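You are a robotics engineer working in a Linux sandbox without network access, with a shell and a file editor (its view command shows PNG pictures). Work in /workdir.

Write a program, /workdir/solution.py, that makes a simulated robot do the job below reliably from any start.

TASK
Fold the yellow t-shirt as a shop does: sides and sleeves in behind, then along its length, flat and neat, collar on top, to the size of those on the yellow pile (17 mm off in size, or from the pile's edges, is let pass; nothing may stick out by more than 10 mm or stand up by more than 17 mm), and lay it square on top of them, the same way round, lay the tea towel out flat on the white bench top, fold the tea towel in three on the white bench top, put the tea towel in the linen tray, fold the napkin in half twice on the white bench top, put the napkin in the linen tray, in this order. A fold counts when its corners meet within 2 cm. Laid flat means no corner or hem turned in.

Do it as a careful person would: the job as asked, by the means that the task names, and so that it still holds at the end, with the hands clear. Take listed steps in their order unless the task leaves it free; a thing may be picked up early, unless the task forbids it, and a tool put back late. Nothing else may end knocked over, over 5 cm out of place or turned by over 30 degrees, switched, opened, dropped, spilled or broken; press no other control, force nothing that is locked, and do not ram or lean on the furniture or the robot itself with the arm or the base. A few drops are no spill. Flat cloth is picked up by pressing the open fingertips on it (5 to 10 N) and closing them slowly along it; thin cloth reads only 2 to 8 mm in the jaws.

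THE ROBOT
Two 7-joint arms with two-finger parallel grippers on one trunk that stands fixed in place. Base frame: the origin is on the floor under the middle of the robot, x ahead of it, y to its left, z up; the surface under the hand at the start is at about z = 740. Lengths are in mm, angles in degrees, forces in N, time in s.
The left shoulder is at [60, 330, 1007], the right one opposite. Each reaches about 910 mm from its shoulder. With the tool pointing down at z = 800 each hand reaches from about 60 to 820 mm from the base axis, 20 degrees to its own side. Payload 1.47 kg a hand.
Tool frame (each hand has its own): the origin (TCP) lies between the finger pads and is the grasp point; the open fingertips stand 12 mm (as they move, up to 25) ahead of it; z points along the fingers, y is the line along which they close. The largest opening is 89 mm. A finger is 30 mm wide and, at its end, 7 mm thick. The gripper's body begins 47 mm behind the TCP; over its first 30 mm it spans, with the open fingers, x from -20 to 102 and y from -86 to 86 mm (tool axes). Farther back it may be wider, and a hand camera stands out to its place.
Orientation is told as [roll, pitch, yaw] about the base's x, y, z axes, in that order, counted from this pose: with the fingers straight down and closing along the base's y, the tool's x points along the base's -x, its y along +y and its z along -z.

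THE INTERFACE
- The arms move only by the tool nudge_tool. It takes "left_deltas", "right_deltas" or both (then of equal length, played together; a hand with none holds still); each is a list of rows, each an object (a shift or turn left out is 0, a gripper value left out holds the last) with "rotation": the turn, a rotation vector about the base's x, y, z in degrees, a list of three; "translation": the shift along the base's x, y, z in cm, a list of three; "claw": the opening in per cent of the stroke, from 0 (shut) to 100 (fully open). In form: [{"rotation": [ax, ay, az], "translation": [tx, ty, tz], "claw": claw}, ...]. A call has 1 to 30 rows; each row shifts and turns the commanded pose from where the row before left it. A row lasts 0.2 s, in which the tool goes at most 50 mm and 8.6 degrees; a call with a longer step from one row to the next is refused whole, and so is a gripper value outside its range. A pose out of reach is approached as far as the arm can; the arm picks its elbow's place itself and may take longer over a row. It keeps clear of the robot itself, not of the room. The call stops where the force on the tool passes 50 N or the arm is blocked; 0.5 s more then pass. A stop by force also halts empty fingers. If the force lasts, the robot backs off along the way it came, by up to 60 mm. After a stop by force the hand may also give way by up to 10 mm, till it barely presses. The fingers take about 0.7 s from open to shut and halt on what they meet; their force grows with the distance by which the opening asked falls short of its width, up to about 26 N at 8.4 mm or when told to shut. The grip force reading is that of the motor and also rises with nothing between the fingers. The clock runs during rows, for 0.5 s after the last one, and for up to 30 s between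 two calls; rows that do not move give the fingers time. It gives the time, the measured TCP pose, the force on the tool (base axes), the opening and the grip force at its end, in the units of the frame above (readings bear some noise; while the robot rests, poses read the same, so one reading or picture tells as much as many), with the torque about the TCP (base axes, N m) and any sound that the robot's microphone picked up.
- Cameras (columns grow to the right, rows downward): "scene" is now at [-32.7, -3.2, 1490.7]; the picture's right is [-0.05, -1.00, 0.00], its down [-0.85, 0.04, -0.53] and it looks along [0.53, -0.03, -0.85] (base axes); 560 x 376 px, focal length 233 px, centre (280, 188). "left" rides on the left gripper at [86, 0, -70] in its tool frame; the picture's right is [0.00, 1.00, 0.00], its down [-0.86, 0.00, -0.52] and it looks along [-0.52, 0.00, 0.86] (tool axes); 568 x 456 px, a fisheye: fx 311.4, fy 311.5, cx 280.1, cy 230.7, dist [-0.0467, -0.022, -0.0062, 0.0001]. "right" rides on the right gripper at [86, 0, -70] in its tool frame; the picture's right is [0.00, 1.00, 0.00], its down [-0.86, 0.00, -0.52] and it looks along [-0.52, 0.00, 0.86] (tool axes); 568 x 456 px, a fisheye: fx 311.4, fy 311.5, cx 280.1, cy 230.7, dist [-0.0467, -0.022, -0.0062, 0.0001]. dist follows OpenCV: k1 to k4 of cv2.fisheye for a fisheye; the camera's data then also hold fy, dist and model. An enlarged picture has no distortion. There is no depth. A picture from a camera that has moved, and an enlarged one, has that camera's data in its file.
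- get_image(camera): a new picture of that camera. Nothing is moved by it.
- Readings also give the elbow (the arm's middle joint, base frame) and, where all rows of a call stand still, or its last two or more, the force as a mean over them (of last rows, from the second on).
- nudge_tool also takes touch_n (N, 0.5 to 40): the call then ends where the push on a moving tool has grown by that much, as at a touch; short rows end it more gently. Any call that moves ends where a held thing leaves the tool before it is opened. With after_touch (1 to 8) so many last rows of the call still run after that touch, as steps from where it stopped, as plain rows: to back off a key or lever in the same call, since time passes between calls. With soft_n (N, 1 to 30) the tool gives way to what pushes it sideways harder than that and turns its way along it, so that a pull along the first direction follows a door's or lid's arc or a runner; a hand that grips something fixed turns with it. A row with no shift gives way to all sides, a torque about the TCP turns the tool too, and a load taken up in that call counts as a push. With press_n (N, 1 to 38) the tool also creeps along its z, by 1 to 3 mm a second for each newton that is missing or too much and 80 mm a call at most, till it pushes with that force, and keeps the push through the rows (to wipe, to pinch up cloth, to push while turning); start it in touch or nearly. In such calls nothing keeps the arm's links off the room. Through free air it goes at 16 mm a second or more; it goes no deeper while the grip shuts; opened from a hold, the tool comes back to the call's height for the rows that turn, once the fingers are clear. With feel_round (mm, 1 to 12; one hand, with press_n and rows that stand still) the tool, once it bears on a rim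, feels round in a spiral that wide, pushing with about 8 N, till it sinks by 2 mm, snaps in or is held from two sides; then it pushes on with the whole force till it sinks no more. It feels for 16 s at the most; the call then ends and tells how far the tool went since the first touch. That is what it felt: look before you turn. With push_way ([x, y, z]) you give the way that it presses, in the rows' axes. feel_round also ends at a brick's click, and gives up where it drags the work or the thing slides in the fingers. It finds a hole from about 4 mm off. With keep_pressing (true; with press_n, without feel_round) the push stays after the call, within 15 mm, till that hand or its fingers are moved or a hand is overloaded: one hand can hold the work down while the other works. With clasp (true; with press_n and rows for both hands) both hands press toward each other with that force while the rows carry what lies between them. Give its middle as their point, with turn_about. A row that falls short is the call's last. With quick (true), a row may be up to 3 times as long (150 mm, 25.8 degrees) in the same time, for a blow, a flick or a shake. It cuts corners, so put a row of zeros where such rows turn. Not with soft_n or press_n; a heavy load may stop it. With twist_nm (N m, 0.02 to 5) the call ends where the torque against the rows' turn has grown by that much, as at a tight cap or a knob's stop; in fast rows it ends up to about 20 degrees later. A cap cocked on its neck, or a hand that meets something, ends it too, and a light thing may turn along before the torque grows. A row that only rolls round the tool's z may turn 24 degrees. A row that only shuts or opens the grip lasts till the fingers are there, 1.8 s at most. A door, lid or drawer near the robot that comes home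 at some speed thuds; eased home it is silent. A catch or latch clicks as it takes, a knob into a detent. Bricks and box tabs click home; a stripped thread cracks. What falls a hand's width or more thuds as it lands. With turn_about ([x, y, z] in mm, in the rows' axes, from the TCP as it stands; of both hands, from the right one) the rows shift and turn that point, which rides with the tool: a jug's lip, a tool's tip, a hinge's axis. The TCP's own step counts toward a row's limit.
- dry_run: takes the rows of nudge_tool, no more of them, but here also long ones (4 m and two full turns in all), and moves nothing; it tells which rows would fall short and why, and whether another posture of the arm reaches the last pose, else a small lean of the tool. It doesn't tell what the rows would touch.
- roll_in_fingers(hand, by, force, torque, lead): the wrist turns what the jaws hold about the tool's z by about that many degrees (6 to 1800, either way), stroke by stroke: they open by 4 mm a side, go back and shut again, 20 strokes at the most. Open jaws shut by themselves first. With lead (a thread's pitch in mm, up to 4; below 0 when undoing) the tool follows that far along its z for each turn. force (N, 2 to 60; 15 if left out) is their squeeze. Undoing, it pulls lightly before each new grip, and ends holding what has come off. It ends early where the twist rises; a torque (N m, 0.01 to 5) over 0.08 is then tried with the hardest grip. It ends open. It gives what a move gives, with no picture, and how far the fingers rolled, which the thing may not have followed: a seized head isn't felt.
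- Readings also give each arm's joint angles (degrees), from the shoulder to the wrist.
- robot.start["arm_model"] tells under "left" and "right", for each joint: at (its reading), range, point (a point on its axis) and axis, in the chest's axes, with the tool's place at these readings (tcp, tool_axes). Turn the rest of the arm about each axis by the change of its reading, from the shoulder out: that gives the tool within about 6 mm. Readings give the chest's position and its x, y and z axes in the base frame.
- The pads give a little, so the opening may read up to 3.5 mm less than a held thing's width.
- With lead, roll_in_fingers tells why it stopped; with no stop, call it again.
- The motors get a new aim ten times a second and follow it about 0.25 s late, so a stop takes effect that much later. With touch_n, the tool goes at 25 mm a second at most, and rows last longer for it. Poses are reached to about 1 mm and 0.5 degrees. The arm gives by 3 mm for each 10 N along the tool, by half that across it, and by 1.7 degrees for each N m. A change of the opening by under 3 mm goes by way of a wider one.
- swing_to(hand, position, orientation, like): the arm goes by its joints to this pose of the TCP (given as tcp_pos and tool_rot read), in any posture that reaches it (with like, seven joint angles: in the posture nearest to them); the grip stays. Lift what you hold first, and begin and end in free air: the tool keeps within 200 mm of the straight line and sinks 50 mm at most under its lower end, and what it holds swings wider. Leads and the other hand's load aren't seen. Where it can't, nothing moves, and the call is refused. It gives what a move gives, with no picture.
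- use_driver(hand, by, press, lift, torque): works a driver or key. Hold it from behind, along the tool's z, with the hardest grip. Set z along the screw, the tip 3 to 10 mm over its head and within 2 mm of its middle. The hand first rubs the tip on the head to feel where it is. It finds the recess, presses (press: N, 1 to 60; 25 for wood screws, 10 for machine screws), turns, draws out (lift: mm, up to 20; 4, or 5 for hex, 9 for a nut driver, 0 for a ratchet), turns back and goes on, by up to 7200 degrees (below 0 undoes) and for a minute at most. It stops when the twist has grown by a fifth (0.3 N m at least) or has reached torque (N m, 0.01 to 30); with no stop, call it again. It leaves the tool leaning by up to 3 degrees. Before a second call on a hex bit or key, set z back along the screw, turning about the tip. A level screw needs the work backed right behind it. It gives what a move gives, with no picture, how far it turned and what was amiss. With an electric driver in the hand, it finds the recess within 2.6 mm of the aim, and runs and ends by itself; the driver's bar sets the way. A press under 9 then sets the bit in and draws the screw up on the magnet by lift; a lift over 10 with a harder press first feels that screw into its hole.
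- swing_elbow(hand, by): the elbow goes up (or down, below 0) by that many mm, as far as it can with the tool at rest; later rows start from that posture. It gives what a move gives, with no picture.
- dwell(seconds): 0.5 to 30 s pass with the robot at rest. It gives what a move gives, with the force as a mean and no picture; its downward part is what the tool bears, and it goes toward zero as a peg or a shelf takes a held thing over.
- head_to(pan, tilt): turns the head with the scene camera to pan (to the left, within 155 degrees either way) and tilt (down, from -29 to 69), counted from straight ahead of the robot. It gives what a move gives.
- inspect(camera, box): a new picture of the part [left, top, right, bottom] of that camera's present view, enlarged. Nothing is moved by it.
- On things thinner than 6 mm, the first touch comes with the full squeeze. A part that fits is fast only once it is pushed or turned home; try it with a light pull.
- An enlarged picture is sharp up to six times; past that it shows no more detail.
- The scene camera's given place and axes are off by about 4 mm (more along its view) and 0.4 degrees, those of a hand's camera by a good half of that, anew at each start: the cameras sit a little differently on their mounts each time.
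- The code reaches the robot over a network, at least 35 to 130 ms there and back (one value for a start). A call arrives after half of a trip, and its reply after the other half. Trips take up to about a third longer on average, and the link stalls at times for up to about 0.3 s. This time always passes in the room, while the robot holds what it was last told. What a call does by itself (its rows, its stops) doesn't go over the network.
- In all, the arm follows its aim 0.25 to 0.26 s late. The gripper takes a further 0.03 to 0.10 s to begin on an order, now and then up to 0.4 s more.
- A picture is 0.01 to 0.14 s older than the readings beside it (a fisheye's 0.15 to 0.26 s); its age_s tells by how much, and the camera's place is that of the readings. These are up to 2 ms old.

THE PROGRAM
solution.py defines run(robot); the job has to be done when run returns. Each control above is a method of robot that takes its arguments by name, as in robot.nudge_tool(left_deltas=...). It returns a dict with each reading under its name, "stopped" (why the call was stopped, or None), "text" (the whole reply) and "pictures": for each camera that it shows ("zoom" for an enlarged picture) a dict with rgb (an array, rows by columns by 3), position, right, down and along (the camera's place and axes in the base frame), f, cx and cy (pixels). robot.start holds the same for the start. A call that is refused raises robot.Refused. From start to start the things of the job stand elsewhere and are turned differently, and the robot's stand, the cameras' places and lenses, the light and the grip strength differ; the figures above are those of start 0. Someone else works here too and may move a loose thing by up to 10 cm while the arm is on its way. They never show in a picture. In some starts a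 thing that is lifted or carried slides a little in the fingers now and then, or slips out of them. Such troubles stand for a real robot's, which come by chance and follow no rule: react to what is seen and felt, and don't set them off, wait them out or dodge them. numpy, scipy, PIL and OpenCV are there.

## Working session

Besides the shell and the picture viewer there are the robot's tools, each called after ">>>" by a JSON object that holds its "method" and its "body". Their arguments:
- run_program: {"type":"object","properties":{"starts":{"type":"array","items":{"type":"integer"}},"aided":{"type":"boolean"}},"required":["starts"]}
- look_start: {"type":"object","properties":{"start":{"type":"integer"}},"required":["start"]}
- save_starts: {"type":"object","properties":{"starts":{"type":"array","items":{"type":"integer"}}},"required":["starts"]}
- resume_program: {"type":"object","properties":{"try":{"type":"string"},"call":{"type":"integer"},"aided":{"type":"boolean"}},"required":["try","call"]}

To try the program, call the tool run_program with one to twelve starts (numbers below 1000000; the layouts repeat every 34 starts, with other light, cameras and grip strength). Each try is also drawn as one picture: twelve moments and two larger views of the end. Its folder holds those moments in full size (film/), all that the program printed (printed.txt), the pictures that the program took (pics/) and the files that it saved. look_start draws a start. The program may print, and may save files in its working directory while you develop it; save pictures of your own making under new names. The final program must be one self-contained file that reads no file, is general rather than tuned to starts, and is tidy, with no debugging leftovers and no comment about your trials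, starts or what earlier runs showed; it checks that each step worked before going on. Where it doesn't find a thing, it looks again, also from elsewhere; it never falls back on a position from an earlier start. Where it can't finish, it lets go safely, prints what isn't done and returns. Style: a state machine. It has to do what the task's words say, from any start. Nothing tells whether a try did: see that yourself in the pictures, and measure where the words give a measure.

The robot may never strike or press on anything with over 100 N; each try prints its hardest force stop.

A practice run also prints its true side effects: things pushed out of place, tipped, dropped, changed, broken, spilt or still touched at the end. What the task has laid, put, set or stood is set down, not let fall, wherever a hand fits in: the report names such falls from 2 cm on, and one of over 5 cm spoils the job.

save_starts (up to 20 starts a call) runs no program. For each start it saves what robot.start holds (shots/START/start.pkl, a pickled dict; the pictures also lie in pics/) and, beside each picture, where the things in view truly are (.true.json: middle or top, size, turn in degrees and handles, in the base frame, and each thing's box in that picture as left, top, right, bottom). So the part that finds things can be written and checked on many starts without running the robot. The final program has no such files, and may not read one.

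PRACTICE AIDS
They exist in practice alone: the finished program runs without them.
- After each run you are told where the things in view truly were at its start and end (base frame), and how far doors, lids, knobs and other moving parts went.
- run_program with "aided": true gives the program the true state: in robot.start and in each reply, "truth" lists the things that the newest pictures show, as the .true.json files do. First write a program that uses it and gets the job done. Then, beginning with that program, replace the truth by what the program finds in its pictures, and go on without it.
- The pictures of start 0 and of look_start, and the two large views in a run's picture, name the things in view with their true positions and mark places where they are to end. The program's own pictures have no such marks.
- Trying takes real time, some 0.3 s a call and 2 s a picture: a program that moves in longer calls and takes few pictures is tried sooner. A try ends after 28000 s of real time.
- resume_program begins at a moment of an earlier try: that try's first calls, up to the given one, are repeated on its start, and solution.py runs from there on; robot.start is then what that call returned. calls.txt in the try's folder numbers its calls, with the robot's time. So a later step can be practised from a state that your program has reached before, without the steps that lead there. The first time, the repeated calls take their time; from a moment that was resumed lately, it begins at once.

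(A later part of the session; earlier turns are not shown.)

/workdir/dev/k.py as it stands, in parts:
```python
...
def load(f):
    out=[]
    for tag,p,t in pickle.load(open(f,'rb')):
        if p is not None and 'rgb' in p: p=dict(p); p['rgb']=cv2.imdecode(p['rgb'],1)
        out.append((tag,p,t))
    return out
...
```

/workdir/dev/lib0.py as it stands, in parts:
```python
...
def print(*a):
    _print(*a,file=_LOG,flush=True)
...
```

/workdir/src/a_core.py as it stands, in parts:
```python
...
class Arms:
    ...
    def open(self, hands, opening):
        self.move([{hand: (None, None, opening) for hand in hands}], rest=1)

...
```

```bash
cd /workdir && for d in runs/005* runs/006* runs/007* runs/008*; do echo "== $d"; cat $d/log.txt 2>/dev/null | grep -i -E "shirt|fold|corner" | cut -c1-260 | tail -4; done 2>/dev/null | head -150; python3 - <<'E'
import pickle
T=pickle.load(open('/workdir/dev/truth34.pkl','rb'))
print(type(T))
k=list(T)[0] if isinstance(T,dict) else 0
print(T[k])
E
```

```text
== runs/005_start0
{'name': 'yellow t-shirt', 'centre': [456.0, 120.0, 742.0], 'corners': [[225.0, 287.0, 742.0], [225.0, -46.0, 742.0], [571.0, -132.0, 743.0], [571.0, 372.0, 743.0]], 'top_z': 748.0, 'own_corners': [[225.0, 287.0, 742.0], [225.0, -46.0, 742.0], [571.0, -132.0, 
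{'name': 'yellow t-shirt', 'centre': [462.0, 117.0, 745.0], 'corners': [[230.0, 232.0, 746.0], [236.0, -26.0, 743.0], [586.0, -100.0, 742.0], [647.0, 242.0, 754.0]], 'top_z': 761.0, 'own_corners': [[228.0, 174.0, 742.0], [236.0, -26.0, 743.0], [586.0, -100.0, 
{'name': 'yellow t-shirt', 'centre': [460.0, 145.0, 750.0], 'corners': [[229.0, 231.0, 742.0], [237.0, 74.0, 753.0], [648.0, 87.0, 765.0], [640.0, 232.0, 749.0]], 'top_z': 776.0, 'own_corners': [[228.0, 173.0, 742.0], [239.0, 125.0, 742.0], [572.0, 46.0, 741.0
{'name': 'yellow t-shirt', 'centre': [645.0, -314.0, 798.0], 'corners': [[516.0, -254.0, 806.0], [660.0, -449.0, 769.0], [778.0, -358.0, 774.0], [702.0, -219.0, 808.0]], 'top_z': 833.0, 'own_corners': [[727.0, -257.0, 790.0], [696.0, -332.0, 783.0], [768.0, -3
== runs/005_start1
{'name': 'tea towel', 'centre': [357.0, 333.0, 758.0], 'corners': [[313.0, 455.0, 741.0], [280.0, 205.0, 741.0], [442.0, 193.0, 756.0], [387.0, 468.0, 752.0]], 'top_z': 802.0, 'own_corners': [[300.0, 400.0, 741.0], [387.0, 468.0, 752.0], [407.0, 217.0, 741.0],
{'name': 'yellow t-shirt', 'centre': [456.0, -30.0, 742.0], 'corners': [[225.0, 137.0, 742.0], [225.0, -196.0, 742.0], [571.0, -282.0, 743.0], [571.0, 223.0, 743.0]], 'top_z': 748.0, 'own_corners': [[225.0, 137.0, 742.0], [225.0, -196.0, 742.0], [571.0, -282.0
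{'name': 'tea towel', 'centre': [357.0, 333.0, 758.0], 'corners': [[273.0, 206.0, 741.0], [443.0, 193.0, 756.0], [387.0, 468.0, 752.0], [313.0, 455.0, 741.0]], 'top_z': 802.0, 'own_corners': [[300.0, 400.0, 741.0], [387.0, 468.0, 752.0], [407.0, 217.0, 741.0],
{'name': 'tea towel', 'centre': [357.0, 333.0, 758.0], 'corners': [[273.0, 206.0, 741.0], [443.0, 193.0, 756.0], [387.0, 468.0, 752.0], [313.0, 455.0, 741.0]], 'top_z': 802.0, 'own_corners': [[300.0, 400.0, 741.0], [387.0, 468.0, 752.0], [407.0, 217.0, 741.0],
== runs/005_start11
{'name': 'yellow t-shirt', 'centre': [456.0, -30.0, 742.0], 'corners': [[225.0, 137.0, 742.0], [225.0, -196.0, 742.0], [571.0, -282.0, 743.0], [571.0, 222.0, 743.0]], 'top_z': 748.0, 'own_corners': [[225.0, 137.0, 742.0], [225.0, -196.0, 742.0], [571.0, -282.0
{'name': 'tea towel', 'centre': [409.0, 226.0, 904.0], 'corners': [[290.0, 226.0, 741.0], [352.0, 161.0, 742.0], [480.0, 198.0, 807.0], [405.0, 311.0, 913.0]], 'top_z': 1067.0, 'own_corners': [[448.0, 237.0, 948.0], [468.0, 244.0, 1040.0], [445.0, 221.0, 741.0
{'name': 'tea towel', 'centre': [406.0, 265.0, 900.0], 'corners': [[288.0, 225.0, 741.0], [352.0, 161.0, 745.0], [469.0, 307.0, 1043.0], [431.0, 368.0, 909.0]], 'top_z': 1069.0, 'own_corners': [[427.0, 251.0, 940.0], [469.0, 307.0, 1043.0], [435.0, 236.0, 741.
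{'name': 'tea towel', 'centre': [398.0, 275.0, 754.0], 'corners': [[291.0, 266.0, 762.0], [435.0, 167.0, 751.0], [507.0, 239.0, 758.0], [390.0, 406.0, 760.0]], 'top_z': 798.0, 'own_corners': [[414.0, 305.0, 751.0], [352.0, 305.0, 781.0], [428.0, 234.0, 741.0],
== runs/005_start17
{'name': 'napkin', 'centre': [426.0, -6.0, 740.0], 'corners': [[296.0, 115.0, 740.0], [292.0, -133.0, 740.0], [563.0, -133.0, 740.0], [556.0, 81.0, 740.0]], 'top_z': 740.0, 'own_corners': [[296.0, 115.0, 740.0], [292.0, -133.0, 740.0], [563.0, -133.0, 740.0], 
{'name': 'napkin', 'centre': [427.0, -6.0, 740.0], 'corners': [[312.0, 115.0, 740.0], [306.0, -134.0, 740.0], [549.0, -130.0, 740.0], [541.0, 79.0, 740.0]], 'top_z': 740.0, 'own_corners': [[312.0, 115.0, 740.0], [306.0, -134.0, 740.0], [549.0, -130.0, 740.0], 
{'name': 'napkin', 'centre': [427.0, -9.0, 740.0], 'corners': [[312.0, 99.0, 740.0], [319.0, -131.0, 740.0], [543.0, -130.0, 740.0], [531.0, 75.0, 740.0]], 'top_z': 740.0, 'own_corners': [[312.0, 99.0, 740.0], [319.0, -131.0, 740.0], [543.0, -130.0, 740.0], [5
{'name': 'napkin', 'centre': [427.0, -16.0, 740.0], 'corners': [[341.0, -125.0, 740.0], [512.0, -141.0, 740.0], [530.0, 56.0, 740.0], [311.0, 81.0, 740.0]], 'top_z': 740.0, 'own_corners': [[311.0, 81.0, 740.0], [341.0, -125.0, 740.0], [512.0, -141.0, 740.0], [
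== runs/005_start24
{'name': 'napkin', 'centre': [376.0, -420.0, 740.0], 'corners': [[218.0, -314.0, 740.0], [270.0, -578.0, 740.0], [534.0, -526.0, 740.0], [482.0, -262.0, 740.0]], 'top_z': 740.0, 'own_corners': [[218.0, -314.0, 740.0], [270.0, -578.0, 740.0], [534.0, -526.0, 74
{'name': 'yellow t-shirt', 'centre': [456.0, 20.0, 742.0], 'corners': [[225.0, 187.0, 742.0], [225.0, -146.0, 742.0], [571.0, -232.0, 743.0], [571.0, 272.0, 743.0]], 'top_z': 748.0, 'own_corners': [[225.0, 187.0, 742.0], [225.0, -146.0, 742.0], [571.0, -232.0,
{'name': 'napkin', 'centre': [374.0, -412.0, 740.0], 'corners': [[233.0, -298.0, 740.0], [266.0, -566.0, 740.0], [531.0, -514.0, 740.0], [461.0, -254.0, 740.0]], 'top_z': 740.0, 'own_corners': [[233.0, -298.0, 740.0], [266.0, -566.0, 740.0], [531.0, -514.0, 74
{'name': 'napkin', 'centre': [376.0, -410.0, 740.0], 'corners': [[248.0, -293.0, 740.0], [283.0, -560.0, 740.0], [515.0, -518.0, 740.0], [453.0, -256.0, 740.0]], 'top_z': 740.0, 'own_corners': [[248.0, -293.0, 740.0], [283.0, -560.0, 740.0], [515.0, -518.0, 74
== runs/005_start29
{'name': 'yellow t-shirt', 'centre': [457.0, 79.0, 744.0], 'corners': [[229.0, 202.0, 746.0], [225.0, -54.0, 742.0], [572.0, -141.0, 742.0], [644.0, 196.0, 747.0]], 'top_z': 760.0, 'own_corners': [[225.0, 132.0, 742.0], [225.0, -54.0, 742.0], [572.0, -141.0, 7
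{'name': 'yellow t-shirt', 'centre': [456.0, 129.0, 754.0], 'corners': [[228.0, 193.0, 742.0], [240.0, 73.0, 761.0], [644.0, 99.0, 783.0], [642.0, 183.0, 749.0]], 'top_z': 792.0, 'own_corners': [[228.0, 122.0, 742.0], [236.0, 104.0, 742.0], [561.0, 57.0, 749.0
{'name': 'yellow t-shirt', 'centre': [458.0, 128.0, 754.0], 'corners': [[246.0, 78.0, 747.0], [634.0, 73.0, 771.0], [639.0, 164.0, 748.0], [267.0, 239.0, 752.0]], 'top_z': 788.0, 'own_corners': [[248.0, 170.0, 742.0], [245.0, 113.0, 741.0], [538.0, 49.0, 748.0
{'name': 'yellow t-shirt', 'centre': [708.0, -299.0, 783.0], 'corners': [[525.0, -303.0, 785.0], [526.0, -383.0, 778.0], [892.0, -294.0, 751.0], [756.0, -168.0, 742.0]], 'top_z': 828.0, 'own_corners': [[639.0, -256.0, 783.0], [551.0, -352.0, 785.0], [763.0, -2
== runs/005_start3
{'name': 'yellow t-shirt', 'centre': [456.0, 20.0, 742.0], 'corners': [[224.0, 187.0, 742.0], [225.0, -146.0, 742.0], [571.0, -232.0, 743.0], [571.0, 273.0, 743.0]], 'top_z': 748.0, 'own_corners': [[224.0, 187.0, 742.0], [225.0, -146.0, 742.0], [571.0, -232.0,
{'name': 'yellow t-shirt', 'centre': [457.0, 25.0, 745.0], 'corners': [[229.0, 141.0, 751.0], [223.0, -105.0, 743.0], [569.0, -196.0, 742.0], [647.0, 142.0, 753.0]], 'top_z': 761.0, 'own_corners': [[229.0, 74.0, 741.0], [223.0, -105.0, 743.0], [569.0, -196.0, 
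{'name': 'yellow t-shirt', 'centre': [456.0, 39.0, 747.0], 'corners': [[228.0, 131.0, 743.0], [236.0, -51.0, 755.0], [646.0, -46.0, 754.0], [641.0, 128.0, 751.0]], 'top_z': 766.0, 'own_corners': [[226.0, 72.0, 742.0], [230.0, 0.0, 742.0], [560.0, 66.0, 744.0],
{'name': 'yellow t-shirt', 'centre': [641.0, -357.0, 801.0], 'corners': [[553.0, -265.0, 796.0], [543.0, -444.0, 790.0], [720.0, -450.0, 791.0], [732.0, -272.0, 804.0]], 'top_z': 835.0, 'own_corners': [[743.0, -306.0, 791.0], [744.0, -396.0, 795.0], [719.0, -3
== runs/005_start8
{'name': 'yellow t-shirt', 'centre': [452.0, 28.0, 745.0], 'corners': [[223.0, 144.0, 750.0], [219.0, -103.0, 742.0], [566.0, -192.0, 742.0], [642.0, 146.0, 756.0]], 'top_z': 761.0, 'own_corners': [[223.0, 76.0, 742.0], [219.0, -103.0, 742.0], [566.0, -192.0, 
{'name': 'yellow t-shirt', 'centre': [452.0, 43.0, 748.0], 'corners': [[224.0, 132.0, 742.0], [222.0, -42.0, 748.0], [645.0, -45.0, 751.0], [640.0, 131.0, 749.0]], 'top_z': 766.0, 'own_corners': [[223.0, 74.0, 742.0], [221.0, 11.0, 742.0], [555.0, 80.0, 745.0]
{'name': 'yellow t-shirt', 'centre': [494.0, 43.0, 755.0], 'corners': [[410.0, 129.0, 777.0], [410.0, -50.0, 765.0], [610.0, -48.0, 747.0], [601.0, 143.0, 748.0]], 'top_z': 785.0, 'own_corners': [[566.0, 75.0, 742.0], [588.0, -12.0, 747.0], [547.0, 83.0, 761.0
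{'name': 'yellow t-shirt', 'centre': [636.0, -359.0, 806.0], 'corners': [[548.0, -297.0, 788.0], [558.0, -437.0, 789.0], [755.0, -418.0, 789.0], [745.0, -284.0, 789.0]], 'top_z': 843.0, 'own_corners': [[707.0, -335.0, 796.0], [728.0, -391.0, 795.0], [685.0, -3
== runs/006_start1
{'name': 'tea towel', 'centre': [357.0, 333.0, 758.0], 'corners': [[313.0, 455.0, 741.0], [280.0, 205.0, 741.0], [442.0, 193.0, 756.0], [387.0, 468.0, 752.0]], 'top_z': 802.0, 'own_corners': [[300.0, 400.0, 741.0], [387.0, 468.0, 752.0], [407.0, 217.0, 741.0],
{'name': 'tea towel', 'centre': [354.0, 331.0, 770.0], 'corners': [[313.0, 455.0, 741.0], [290.0, 210.0, 831.0], [447.0, 191.0, 754.0], [388.0, 468.0, 752.0]], 'top_z': 856.0, 'own_corners': [[300.0, 400.0, 741.0], [388.0, 468.0, 752.0], [406.0, 216.0, 741.0],
== runs/006_start11
{'name': 'tea towel', 'centre': [357.0, 333.0, 758.0], 'corners': [[313.0, 455.0, 741.0], [280.0, 205.0, 741.0], [442.0, 193.0, 756.0], [388.0, 468.0, 752.0]], 'top_z': 802.0, 'own_corners': [[300.0, 400.0, 741.0], [388.0, 468.0, 752.0], [407.0, 217.0, 741.0],
{'name': 'tea towel', 'centre': [353.0, 326.0, 761.0], 'corners': [[313.0, 455.0, 741.0], [271.0, 208.0, 818.0], [458.0, 196.0, 742.0], [386.0, 469.0, 751.0]], 'top_z': 828.0, 'own_corners': [[300.0, 400.0, 741.0], [386.0, 469.0, 751.0], [408.0, 215.0, 741.0],
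== runs/006_start15
{'name': 'napkin', 'centre': [399.0, -421.0, 740.0], 'corners': [[250.0, -301.0, 740.0], [279.0, -570.0, 740.0], [548.0, -541.0, 740.0], [519.0, -272.0, 740.0]], 'top_z': 740.0, 'own_corners': [[250.0, -301.0, 740.0], [279.0, -570.0, 740.0], [548.0, -541.0, 74
{'name': 'napkin', 'centre': [398.0, -421.0, 740.0], 'corners': [[281.0, -307.0, 740.0], [286.0, -549.0, 740.0], [519.0, -538.0, 740.0], [505.0, -288.0, 740.0]], 'top_z': 750.0, 'own_corners': [[281.0, -307.0, 740.0], [286.0, -549.0, 740.0], [519.0, -538.0, 74
== runs/006_start17
{'name': 'napkin', 'centre': [384.0, -412.0, 740.0], 'corners': [[242.0, -284.0, 740.0], [256.0, -554.0, 740.0], [526.0, -540.0, 740.0], [512.0, -270.0, 740.0]], 'top_z': 740.0, 'own_corners': [[242.0, -284.0, 740.0], [256.0, -554.0, 740.0], [526.0, -540.0, 74
{'name': 'napkin', 'centre': [383.0, -412.0, 740.0], 'corners': [[287.0, -285.0, 740.0], [262.0, -531.0, 740.0], [486.0, -543.0, 740.0], [498.0, -285.0, 740.0]], 'top_z': 740.0, 'own_corners': [[287.0, -285.0, 740.0], [262.0, -531.0, 740.0], [486.0, -543.0, 74
== runs/006_start2
{'name': 'napkin', 'centre': [363.0, -372.0, 740.0], 'corners': [[196.0, -280.0, 740.0], [271.0, -539.0, 740.0], [530.0, -464.0, 740.0], [455.0, -205.0, 740.0]], 'top_z': 740.0, 'own_corners': [[196.0, -280.0, 740.0], [271.0, -539.0, 740.0], [530.0, -464.0, 74
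{'name': 'napkin', 'centre': [360.0, -342.0, 740.0], 'corners': [[201.0, -251.0, 740.0], [274.0, -510.0, 740.0], [530.0, -423.0, 740.0], [431.0, -174.0, 740.0]], 'top_z': 740.0, 'own_corners': [[201.0, -251.0, 740.0], [274.0, -510.0, 740.0], [530.0, -423.0, 74
== runs/006_start21
{'name': 'napkin', 'centre': [353.0, -412.0, 740.0], 'corners': [[195.0, -518.0, 740.0], [460.0, -570.0, 740.0], [512.0, -305.0, 740.0], [247.0, -253.0, 740.0]], 'top_z': 740.0, 'own_corners': [[247.0, -253.0, 740.0], [195.0, -518.0, 740.0], [460.0, -570.0, 74
{'name': 'napkin', 'centre': [354.0, -412.0, 741.0], 'corners': [[208.0, -504.0, 740.0], [437.0, -562.0, 740.0], [493.0, -314.0, 740.0], [285.0, -267.0, 740.0]], 'top_z': 754.0, 'own_corners': [[285.0, -267.0, 740.0], [208.0, -504.0, 740.0], [437.0, -562.0, 74
== runs/006_start24
{'name': 'napkin', 'centre': [376.0, -420.0, 740.0], 'corners': [[218.0, -314.0, 740.0], [270.0, -578.0, 740.0], [534.0, -526.0, 740.0], [482.0, -262.0, 740.0]], 'top_z': 740.0, 'own_corners': [[218.0, -314.0, 740.0], [270.0, -578.0, 740.0], [534.0, -526.0, 74
{'name': 'napkin', 'centre': [391.0, -419.0, 740.0], 'corners': [[241.0, -312.0, 740.0], [294.0, -575.0, 740.0], [549.0, -490.0, 740.0], [505.0, -294.0, 740.0]], 'top_z': 740.0, 'own_corners': [[241.0, -312.0, 740.0], [294.0, -575.0, 740.0], [549.0, -490.0, 74
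== runs/006_start3
{'name': 'napkin', 'centre': [367.0, -411.0, 740.0], 'corners': [[226.0, -539.0, 740.0], [495.0, -552.0, 740.0], [509.0, -283.0, 740.0], [239.0, -269.0, 740.0]], 'top_z': 740.0, 'own_corners': [[239.0, -269.0, 740.0], [226.0, -539.0, 740.0], [495.0, -552.0, 74
{'name': 'napkin', 'centre': [366.0, -410.0, 741.0], 'corners': [[249.0, -525.0, 740.0], [463.0, -542.0, 740.0], [470.0, -284.0, 740.0], [269.0, -294.0, 740.0]], 'top_z': 758.0, 'own_corners': [[269.0, -294.0, 740.0], [249.0, -525.0, 740.0], [463.0, -542.0, 74
== runs/006_start30
{'name': 'tea towel', 'centre': [357.0, 333.0, 758.0], 'corners': [[313.0, 455.0, 741.0], [280.0, 205.0, 741.0], [442.0, 193.0, 756.0], [387.0, 468.0, 752.0]], 'top_z': 802.0, 'own_corners': [[300.0, 400.0, 741.0], [387.0, 468.0, 752.0], [407.0, 217.0, 741.0],
{'name': 'tea towel', 'centre': [352.0, 326.0, 761.0], 'corners': [[313.0, 455.0, 741.0], [318.0, 182.0, 807.0], [448.0, 185.0, 748.0], [388.0, 468.0, 752.0]], 'top_z': 835.0, 'own_corners': [[300.0, 400.0, 741.0], [388.0, 468.0, 752.0], [407.0, 216.0, 741.0],
== runs/006_start5
{'name': 'napkin', 'centre': [375.0, -413.0, 740.0], 'corners': [[243.0, -275.0, 740.0], [238.0, -545.0, 740.0], [508.0, -550.0, 740.0], [513.0, -280.0, 740.0]], 'top_z': 740.0, 'own_corners': [[243.0, -275.0, 740.0], [238.0, -545.0, 740.0], [508.0, -550.0, 74
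{'name': 'napkin', 'centre': [376.0, -413.0, 740.0], 'corners': [[246.0, -523.0, 740.0], [472.0, -552.0, 740.0], [499.0, -293.0, 740.0], [284.0, -280.0, 740.0]], 'top_z': 740.0, 'own_corners': [[284.0, -280.0, 740.0], [246.0, -523.0, 740.0], [472.0, -552.0, 74
== runs/006_start8
{'name': 'napkin', 'centre': [368.0, -408.0, 740.0], 'corners': [[218.0, -526.0, 740.0], [486.0, -558.0, 740.0], [518.0, -290.0, 740.0], [250.0, -258.0, 740.0]], 'top_z': 740.0, 'own_corners': [[250.0, -258.0, 740.0], [218.0, -526.0, 740.0], [486.0, -558.0, 74
{'name': 'napkin', 'centre': [369.0, -411.0, 740.0], 'corners': [[240.0, -529.0, 740.0], [462.0, -555.0, 740.0], [504.0, -300.0, 740.0], [268.0, -268.0, 740.0]], 'top_z': 740.0, 'own_corners': [[268.0, -268.0, 740.0], [240.0, -529.0, 740.0], [462.0, -555.0, 74
== runs/007_start1
{'name': 'napkin', 'centre': [384.0, -475.0, 740.0], 'corners': [[239.0, -351.0, 740.0], [260.0, -620.0, 740.0], [529.0, -599.0, 740.0], [508.0, -330.0, 740.0]], 'top_z': 740.0, 'own_corners': [[239.0, -351.0, 740.0], [260.0, -620.0, 740.0], [529.0, -599.0, 74
{'name': 'napkin', 'centre': [387.0, -476.0, 740.0], 'corners': [[209.0, -452.0, 740.0], [372.0, -643.0, 740.0], [564.0, -504.0, 740.0], [408.0, -308.0, 740.0]], 'top_z': 740.0, 'own_corners': [[209.0, -452.0, 740.0], [372.0, -643.0, 740.0], [564.0, -504.0, 74
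< truncated lines 77-83 >
....0, -303.0, 740.0], [293.0, -559.0, 740.0], [523.0, -540.0, 740.0], [512.0, -290.0, 740.0]], 'top_z': 740.0, 'own_corners': [[282.0, -303.0, 740.0], [293.0, -559.0, 740.0], [523.0, -540.0, 74
== runs/007_start17
{'name': 'napkin', 'centre': [384.0, -412.0, 740.0], 'corners': [[242.0, -284.0, 740.0], [256.0, -554.0, 740.0], [526.0, -540.0, 740.0], [512.0, -270.0, 740.0]], 'top_z': 740.0, 'own_corners': [[242.0, -284.0, 740.0], [256.0, -554.0, 740.0], [526.0, -540.0, 74
{'name': 'napkin', 'centre': [384.0, -380.0, 760.0], 'corners': [[275.0, -252.0, 756.0], [259.0, -517.0, 740.0], [528.0, -492.0, 740.0], [453.0, -236.0, 740.0]], 'top_z': 825.0, 'own_corners': [[275.0, -252.0, 756.0], [259.0, -517.0, 740.0], [528.0, -492.0, 74
== runs/007_start2
{'name': 'napkin', 'centre': [363.0, -372.0, 740.0], 'corners': [[196.0, -280.0, 740.0], [271.0, -539.0, 740.0], [530.0, -464.0, 740.0], [455.0, -205.0, 740.0]], 'top_z': 740.0, 'own_corners': [[196.0, -280.0, 740.0], [271.0, -539.0, 740.0], [530.0, -464.0, 74
{'name': 'napkin', 'centre': [365.0, -366.0, 774.0], 'corners': [[227.0, -299.0, 740.0], [310.0, -484.0, 740.0], [512.0, -363.0, 741.0], [432.0, -264.0, 740.0]], 'top_z': 832.0, 'own_corners': [[227.0, -299.0, 740.0], [310.0, -484.0, 740.0], [512.0, -363.0, 74
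== runs/007_start21
{'name': 'napkin', 'centre': [353.0, -412.0, 740.0], 'corners': [[195.0, -518.0, 740.0], [460.0, -570.0, 740.0], [512.0, -305.0, 740.0], [247.0, -253.0, 740.0]], 'top_z': 740.0, 'own_corners': [[247.0, -253.0, 740.0], [195.0, -518.0, 740.0], [460.0, -570.0, 74
{'name': 'napkin', 'centre': [357.0, -410.0, 740.0], 'corners': [[225.0, -501.0, 740.0], [430.0, -552.0, 740.0], [481.0, -312.0, 740.0], [297.0, -268.0, 740.0]], 'top_z': 740.0, 'own_corners': [[297.0, -268.0, 740.0], [225.0, -501.0, 740.0], [430.0, -552.0, 74
== runs/007_start24
{'name': 'napkin', 'centre': [376.0, -420.0, 740.0], 'corners': [[218.0, -314.0, 740.0], [270.0, -578.0, 740.0], [534.0, -526.0, 740.0], [482.0, -262.0, 740.0]], 'top_z': 740.0, 'own_corners': [[218.0, -314.0, 740.0], [270.0, -578.0, 740.0], [534.0, -526.0, 74
{'name': 'napkin', 'centre': [376.0, -421.0, 740.0], 'corners': [[249.0, -310.0, 740.0], [288.0, -568.0, 740.0], [502.0, -534.0, 740.0], [463.0, -273.0, 740.0]], 'top_z': 740.0, 'own_corners': [[249.0, -310.0, 740.0], [288.0, -568.0, 740.0], [502.0, -534.0, 74
== runs/007_start3
{'name': 'napkin', 'centre': [367.0, -411.0, 740.0], 'corners': [[226.0, -539.0, 740.0], [495.0, -552.0, 740.0], [509.0, -283.0, 740.0], [239.0, -269.0, 740.0]], 'top_z': 740.0, 'own_corners': [[239.0, -269.0, 740.0], [226.0, -539.0, 740.0], [495.0, -552.0, 74
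{'name': 'napkin', 'centre': [388.0, -394.0, 761.0], 'corners': [[247.0, -519.0, 740.0], [516.0, -509.0, 740.0], [501.0, -290.0, 829.0], [286.0, -251.0, 740.0]], 'top_z': 840.0, 'own_corners': [[286.0, -251.0, 740.0], [247.0, -519.0, 740.0], [516.0, -509.0, 74
== runs/007_start5
{'name': 'napkin', 'centre': [375.0, -413.0, 740.0], 'corners': [[243.0, -275.0, 740.0], [238.0, -545.0, 740.0], [508.0, -550.0, 740.0], [513.0, -280.0, 740.0]], 'top_z': 740.0, 'own_corners': [[243.0, -275.0, 740.0], [238.0, -545.0, 740.0], [508.0, -550.0, 74
{'name': 'napkin', 'centre': [391.0, -403.0, 741.0], 'corners': [[261.0, -266.0, 740.0], [257.0, -536.0, 740.0], [528.0, -533.0, 740.0], [510.0, -280.0, 745.0]], 'top_z': 754.0, 'own_corners': [[261.0, -266.0, 740.0], [257.0, -536.0, 740.0], [528.0, -533.0, 74
== runs/007_start8
{'name': 'napkin', 'centre': [368.0, -408.0, 740.0], 'corners': [[218.0, -526.0, 740.0], [486.0, -558.0, 740.0], [518.0, -290.0, 740.0], [250.0, -258.0, 740.0]], 'top_z': 740.0, 'own_corners': [[250.0, -258.0, 740.0], [218.0, -526.0, 740.0], [486.0, -558.0, 74
{'name': 'napkin', 'centre': [370.0, -409.0, 740.0], 'corners': [[242.0, -526.0, 740.0], [468.0, -549.0, 740.0], [498.0, -295.0, 740.0], [279.0, -266.0, 740.0]], 'top_z': 740.0, 'own_corners': [[279.0, -266.0, 740.0], [242.0, -526.0, 740.0], [468.0, -549.0, 74
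== runs/008_start0
{'name': 'yellow t-shirt', 'centre': [461.0, 123.0, 745.0], 'corners': [[231.0, 244.0, 748.0], [233.0, -17.0, 743.0], [582.0, -96.0, 742.0], [648.0, 245.0, 750.0]], 'top_z': 760.0, 'own_corners': [[228.0, 187.0, 741.0], [233.0, -17.0, 743.0], [582.0, -96.0, 74
{'name': 'yellow t-shirt', 'centre': [461.0, 135.0, 747.0], 'corners': [[232.0, 237.0, 749.0], [235.0, 41.0, 760.0], [649.0, 43.0, 758.0], [645.0, 231.0, 745.0]], 'top_z': 763.0, 'own_corners': [[231.0, 181.0, 742.0], [235.0, 83.0, 742.0], [579.0, 168.0, 746.0
{'name': 'yellow t-shirt', 'centre': [609.0, -314.0, 796.0], 'corners': [[509.0, -233.0, 806.0], [534.0, -420.0, 803.0], [713.0, -408.0, 798.0], [686.0, -198.0, 789.0]], 'top_z': 821.0, 'own_corners': [[680.0, -256.0, 783.0], [722.0, -362.0, 790.0], [670.0, -3
{'name': 'yellow t-shirt', 'centre': [614.0, -313.0, 795.0], 'corners': [[515.0, -234.0, 810.0], [547.0, -422.0, 791.0], [716.0, -409.0, 799.0], [695.0, -198.0, 787.0]], 'top_z': 821.0, 'own_corners': [[681.0, -255.0, 783.0], [723.0, -363.0, 790.0], [676.0, -3
== runs/008_start1
{'name': 'tea towel', 'centre': [357.0, 333.0, 758.0], 'corners': [[313.0, 455.0, 741.0], [280.0, 205.0, 741.0], [442.0, 193.0, 756.0], [387.0, 468.0, 752.0]], 'top_z': 802.0, 'own_corners': [[300.0, 400.0, 741.0], [387.0, 468.0, 752.0], [407.0, 217.0, 741.0],
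{'name': 'yellow t-shirt', 'centre': [456.0, -30.0, 742.0], 'corners': [[225.0, 137.0, 742.0], [225.0, -196.0, 742.0], [571.0, -282.0, 743.0], [571.0, 223.0, 743.0]], 'top_z': 748.0, 'own_corners': [[225.0, 137.0, 742.0], [225.0, -196.0, 742.0], [571.0, -282.0
{'name': 'tea towel', 'centre': [405.0, 159.0, 908.0], 'corners': [[344.0, 270.0, 741.0], [400.0, 52.0, 900.0], [485.0, 92.0, 917.0], [455.0, 282.0, 741.0]], 'top_z': 1154.0, 'own_corners': [[363.0, 105.0, 741.0], [455.0, 282.0, 741.0], [485.0, 92.0, 917.0], [
{'name': 'tea towel', 'centre': [415.0, 164.0, 760.0], 'corners': [[333.0, 128.0, 741.0], [456.0, 78.0, 742.0], [455.0, 282.0, 741.0], [344.0, 270.0, 741.0]], 'top_z': 811.0, 'own_corners': [[359.0, 101.0, 741.0], [455.0, 282.0, 741.0], [469.0, 111.0, 756.0], 
== runs/008_start11
{'name': 'yellow t-shirt', 'centre': [456.0, -30.0, 742.0], 'corners': [[225.0, 137.0, 742.0], [225.0, -196.0, 742.0], [571.0, -282.0, 743.0], [571.0, 222.0, 743.0]], 'top_z': 748.0, 'own_corners': [[225.0, 137.0, 742.0], [225.0, -196.0, 742.0], [571.0, -282.0
{'name': 'tea towel', 'centre': [473.0, 33.0, 1005.0], 'corners': [[429.0, -190.0, 1055.0], [483.0, -191.0, 1065.0], [490.0, 219.0, 1060.0], [444.0, 199.0, 1049.0]], 'top_z': 1082.0, 'own_corners': [[466.0, 172.0, 903.0], [444.0, 199.0, 1049.0], [506.0, -90.0,
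{'name': 'tea towel', 'centre': [472.0, 34.0, 1010.0], 'corners': [[429.0, -196.0, 1056.0], [483.0, -197.0, 1066.0], [489.0, 225.0, 1060.0], [443.0, 205.0, 1050.0]], 'top_z': 1082.0, 'own_corners': [[470.0, 164.0, 906.0], [443.0, 205.0, 1050.0], [485.0, -84.0,
{'name': 'tea towel', 'centre': [388.0, 35.0, 747.0], 'corners': [[322.0, 206.0, 756.0], [314.0, -201.0, 741.0], [571.0, -85.0, 741.0], [363.0, 236.0, 756.0]], 'top_z': 776.0, 'own_corners': [[474.0, 168.0, 741.0], [322.0, 199.0, 741.0], [571.0, -85.0, 741.0],
== runs/008_start17
{'name': 'yellow t-shirt', 'centre': [456.0, 20.0, 742.0], 'corners': [[225.0, 187.0, 742.0], [225.0, -146.0, 742.0], [571.0, -232.0, 743.0], [571.0, 272.0, 743.0]], 'top_z': 748.0, 'own_corners': [[225.0, 187.0, 742.0], [225.0, -146.0, 742.0], [571.0, -232.0,
{'name': 'napkin', 'centre': [398.0, -61.0, 740.0], 'corners': [[260.0, 70.0, 740.0], [267.0, -200.0, 740.0], [537.0, -193.0, 740.0], [530.0, 77.0, 740.0]], 'top_z': 740.0, 'own_corners': [[260.0, 70.0, 740.0], [267.0, -200.0, 740.0], [537.0, -193.0, 740.0], [
{'name': 'napkin', 'centre': [311.0, 1.0, 740.0], 'corners': [[176.0, 136.0, 740.0], [176.0, -134.0, 740.0], [446.0, -134.0, 740.0], [446.0, 136.0, 740.0]], 'top_z': 740.0, 'own_corners': [[176.0, 136.0, 740.0], [176.0, -134.0, 740.0], [446.0, -134.0, 740.0], 
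{'name': 'napkin', 'centre': [306.0, -1.0, 740.0], 'corners': [[171.0, 113.0, 740.0], [174.0, -115.0, 740.0], [443.0, -111.0, 740.0], [440.0, 112.0, 740.0]], 'top_z': 748.0, 'own_corners': [[171.0, 113.0, 740.0], [174.0, -115.0, 740.0], [443.0, -111.0, 740.0],
== runs/008_start2
{'name': 'yellow t-shirt', 'centre': [457.0, 88.0, 747.0], 'corners': [[224.0, 179.0, 752.0], [236.0, -15.0, 756.0], [648.0, -4.0, 753.0], [638.0, 188.0, 748.0]], 'top_z': 763.0, 'own_corners': [[225.0, 131.0, 742.0], [233.0, 35.0, 742.0], [573.0, 135.0, 747.0
{'name': 'yellow t-shirt', 'centre': [865.0, -256.0, 780.0], 'corners': [[747.0, -233.0, 797.0], [865.0, -381.0, 817.0], [949.0, -284.0, 764.0], [891.0, -126.0, 744.0]], 'top_z': 828.0, 'own_corners': [[918.0, -147.0, 745.0], [940.0, -247.0, 762.0], [899.0, -2
{'name': 'yellow t-shirt', 'centre': [750.0, -295.0, 790.0], 'corners': [[621.0, -337.0, 809.0], [786.0, -422.0, 748.0], [892.0, -262.0, 770.0], [712.0, -167.0, 795.0]], 'top_z': 817.0, 'own_corners': [[881.0, -293.0, 775.0], [801.0, -407.0, 759.0], [803.0, -3
{'name': 'yellow t-shirt', 'centre': [752.0, -289.0, 790.0], 'corners': [[628.0, -339.0, 802.0], [786.0, -422.0, 747.0], [891.0, -258.0, 771.0], [708.0, -164.0, 792.0]], 'top_z': 818.0, 'own_corners': [[879.0, -290.0, 777.0], [801.0, -408.0, 758.0], [804.0, -3
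== runs/008_start24
{'name': 'napkin', 'centre': [376.0, -420.0, 740.0], 'corners': [[218.0, -314.0, 740.0], [270.0, -578.0, 740.0], [534.0, -526.0, 740.0], [482.0, -262.0, 740.0]], 'top_z': 740.0, 'own_corners': [[218.0, -314.0, 740.0], [270.0, -578.0, 740.0], [534.0, -526.0, 74
{'name': 'yellow t-shirt', 'centre': [456.0, 20.0, 742.0], 'corners': [[225.0, 187.0, 742.0], [225.0, -146.0, 742.0], [571.0, -232.0, 743.0], [571.0, 272.0, 743.0]], 'top_z': 748.0, 'own_corners': [[225.0, 187.0, 742.0], [225.0, -146.0, 742.0], [571.0, -232.0,
{'name': 'napkin', 'centre': [400.0, -59.0, 740.0], 'corners': [[265.0, 75.0, 740.0], [266.0, -194.0, 740.0], [536.0, -193.0, 740.0], [535.0, 76.0, 740.0]], 'top_z': 740.0, 'own_corners': [[265.0, 75.0, 740.0], [266.0, -194.0, 740.0], [536.0, -193.0, 740.0], [
{'name': 'napkin', 'centre': [400.0, -59.0, 740.0], 'corners': [[265.0, 75.0, 740.0], [266.0, -194.0, 740.0], [536.0, -193.0, 740.0], [535.0, 76.0, 740.0]], 'top_z': 740.0, 'own_corners': [[265.0, 75.0, 740.0], [266.0, -194.0, 740.0], [536.0, -193.0, 740.0], [
== runs/008_start29
{'name': 'yellow t-shirt', 'centre': [456.0, 70.0, 742.0], 'corners': [[225.0, 237.0, 742.0], [225.0, -96.0, 742.0], [571.0, -182.0, 743.0], [571.0, 322.0, 743.0]], 'top_z': 748.0, 'own_corners': [[225.0, 237.0, 742.0], [225.0, -96.0, 742.0], [571.0, -182.0, 7
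{'name': 'yellow t-shirt', 'centre': [460.0, 76.0, 745.0], 'corners': [[228.0, 195.0, 757.0], [232.0, -65.0, 743.0], [580.0, -144.0, 742.0], [646.0, 197.0, 752.0]], 'top_z': 760.0, 'own_corners': [[227.0, 136.0, 742.0], [232.0, -65.0, 743.0], [580.0, -144.0, 7
{'name': 'yellow t-shirt', 'centre': [460.0, 87.0, 747.0], 'corners': [[228.0, 181.0, 743.0], [236.0, -3.0, 752.0], [649.0, -8.0, 755.0], [648.0, 177.0, 756.0]], 'top_z': 762.0, 'own_corners': [[229.0, 123.0, 741.0], [235.0, 33.0, 742.0], [580.0, 126.0, 745.0]
== runs/008_start3
{'name': 'yellow t-shirt', 'centre': [462.0, 26.0, 745.0], 'corners': [[230.0, 142.0, 759.0], [235.0, -117.0, 743.0], [584.0, -194.0, 742.0], [648.0, 148.0, 750.0]], 'top_z': 762.0, 'own_corners': [[229.0, 84.0, 742.0], [235.0, -117.0, 743.0], [584.0, -194.0, 
{'name': 'yellow t-shirt', 'centre': [466.0, 32.0, 747.0], 'corners': [[236.0, 130.0, 752.0], [239.0, -59.0, 754.0], [655.0, -59.0, 759.0], [646.0, 135.0, 753.0]], 'top_z': 765.0, 'own_corners': [[236.0, 78.0, 742.0], [243.0, -23.0, 742.0], [583.0, 40.0, 752.0
{'name': 'yellow t-shirt', 'centre': [656.0, -350.0, 796.0], 'corners': [[524.0, -358.0, 803.0], [665.0, -480.0, 801.0], [797.0, -343.0, 817.0], [638.0, -221.0, 768.0]], 'top_z': 833.0, 'own_corners': [[676.0, -238.0, 756.0], [764.0, -357.0, 768.0], [714.0, -3
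{'name': 'yellow t-shirt', 'centre': [646.0, -358.0, 796.0], 'corners': [[529.0, -295.0, 800.0], [584.0, -468.0, 799.0], [768.0, -436.0, 816.0], [703.0, -237.0, 781.0]], 'top_z': 827.0, 'own_corners': [[716.0, -253.0, 775.0], [767.0, -405.0, 784.0], [710.0, -3
== runs/008_start8
{'name': 'yellow t-shirt', 'centre': [453.0, 41.0, 748.0], 'corners': [[226.0, 137.0, 748.0], [228.0, -52.0, 758.0], [644.0, -48.0, 757.0], [637.0, 139.0, 751.0]], 'top_z': 767.0, 'own_corners': [[224.0, 81.0, 742.0], [225.0, -12.0, 742.0], [562.0, 73.0, 745.0
{'name': 'yellow t-shirt', 'centre': [747.0, -317.0, 782.0], 'corners': [[627.0, -299.0, 792.0], [747.0, -438.0, 812.0], [883.0, -331.0, 752.0], [744.0, -179.0, 753.0]], 'top_z': 826.0, 'own_corners': [[774.0, -214.0, 744.0], [847.0, -321.0, 745.0], [780.0, -2
{'name': 'yellow t-shirt', 'centre': [647.0, -372.0, 795.0], 'corners': [[542.0, -460.0, 799.0], [737.0, -479.0, 792.0], [743.0, -264.0, 783.0], [572.0, -271.0, 787.0]], 'top_z': 819.0, 'own_corners': [[755.0, -319.0, 786.0], [733.0, -439.0, 792.0], [685.0, -3
{'name': 'yellow t-shirt', 'centre': [647.0, -369.0, 794.0], 'corners': [[537.0, -450.0, 801.0], [739.0, -471.0, 792.0], [749.0, -270.0, 804.0], [571.0, -268.0, 787.0]], 'top_z': 819.0, 'own_corners': [[755.0, -315.0, 786.0], [734.0, -439.0, 792.0], [687.0, -3
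<class 'dict'>
{'white bench top': {'name': 'white bench top', 'top': [565.0, 120.0, 740.0], 'size': [1620.0, 740.0], 'yaw': 90.0}, 'tray': {'name': 'tray', 'top': [602.0, 702.0, 745.0], 'size': [338.0, 198.0], 'yaw': -95.0}, 'napkin': {'name': 'napkin', 'centre': [387.0, -344.0, 740.0], 'corners': [[219.0, -254.0, 740.0], [298.0, -513.0, 740.0], [555.0, -432.0, 740.0], [478.0, -177.0, 740.0]], 'top_z': 747.0, 'own_corners': [[219.0, -254.0, 740.0], [298.0, -513.0, 740.0], [555.0, -432.0, 740.0], [478.0, -177.0, 740.0]], 'lies_open': 1.0, 'box': [-33, -72, 185, 191]}, 'yellow t-shirt': {'name': 'yellow t-shirt', 'centre': [456.0, 120.0, 742.0], 'corners': [[225.0, 287.0, 742.0], [225.0, -46.0, 742.0], [571.0, -132.0, 743.0], [571.0, 372.0, 743.0]], 'top_z': 748.0, 'own_corners': [[225.0, 287.0, 742.0], [225.0, -46.0, 742.0], [571.0, -132.0, 743.0], [571.0, 372.0, 743.0]], 'lies_open': 1.0, 'neck': [659.0, 120.0, 742.0], 'box': [143, -78, 571, 253]}, 'folded yellow t-shirt': {'name': 'folded yellow t-shirt', 'centre': [632.0, -317.0, 771.0], 'size': [189.0, 229.0, 21.0], 'yaw': -88.0, 'tilt': 0, 'foot_top_z': [761.0, 782.0], 'box': [3, 150, 113, 300]}, 'linen tray': {'name': 'linen tray', 'centre': [602.0, 702.0, 755.0], 'size': [350.0, 210.0, 30.0], 'yaw': -95.0, 'tilt': 0, 'foot_top_z': [740.0, 770.0], 'box': [536, 137, 594, 272]}, 'tea towel': {'name': 'tea towel', 'centre': [357.0, 483.0, 758.0], 'corners': [[313.0, 605.0, 741.0], [280.0, 355.0, 741.0], [442.0, 343.0, 756.0], [388.0, 618.0, 752.0]], 'top_z': 802.0, 'own_corners': [[300.0, 550.0, 741.0], [388.0, 618.0, 752.0], [407.0, 367.0, 741.0], [280.0, 355.0, 741.0]], 'lies_open': 0.28, 'box': [466, -19, 587, 154]}}
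```

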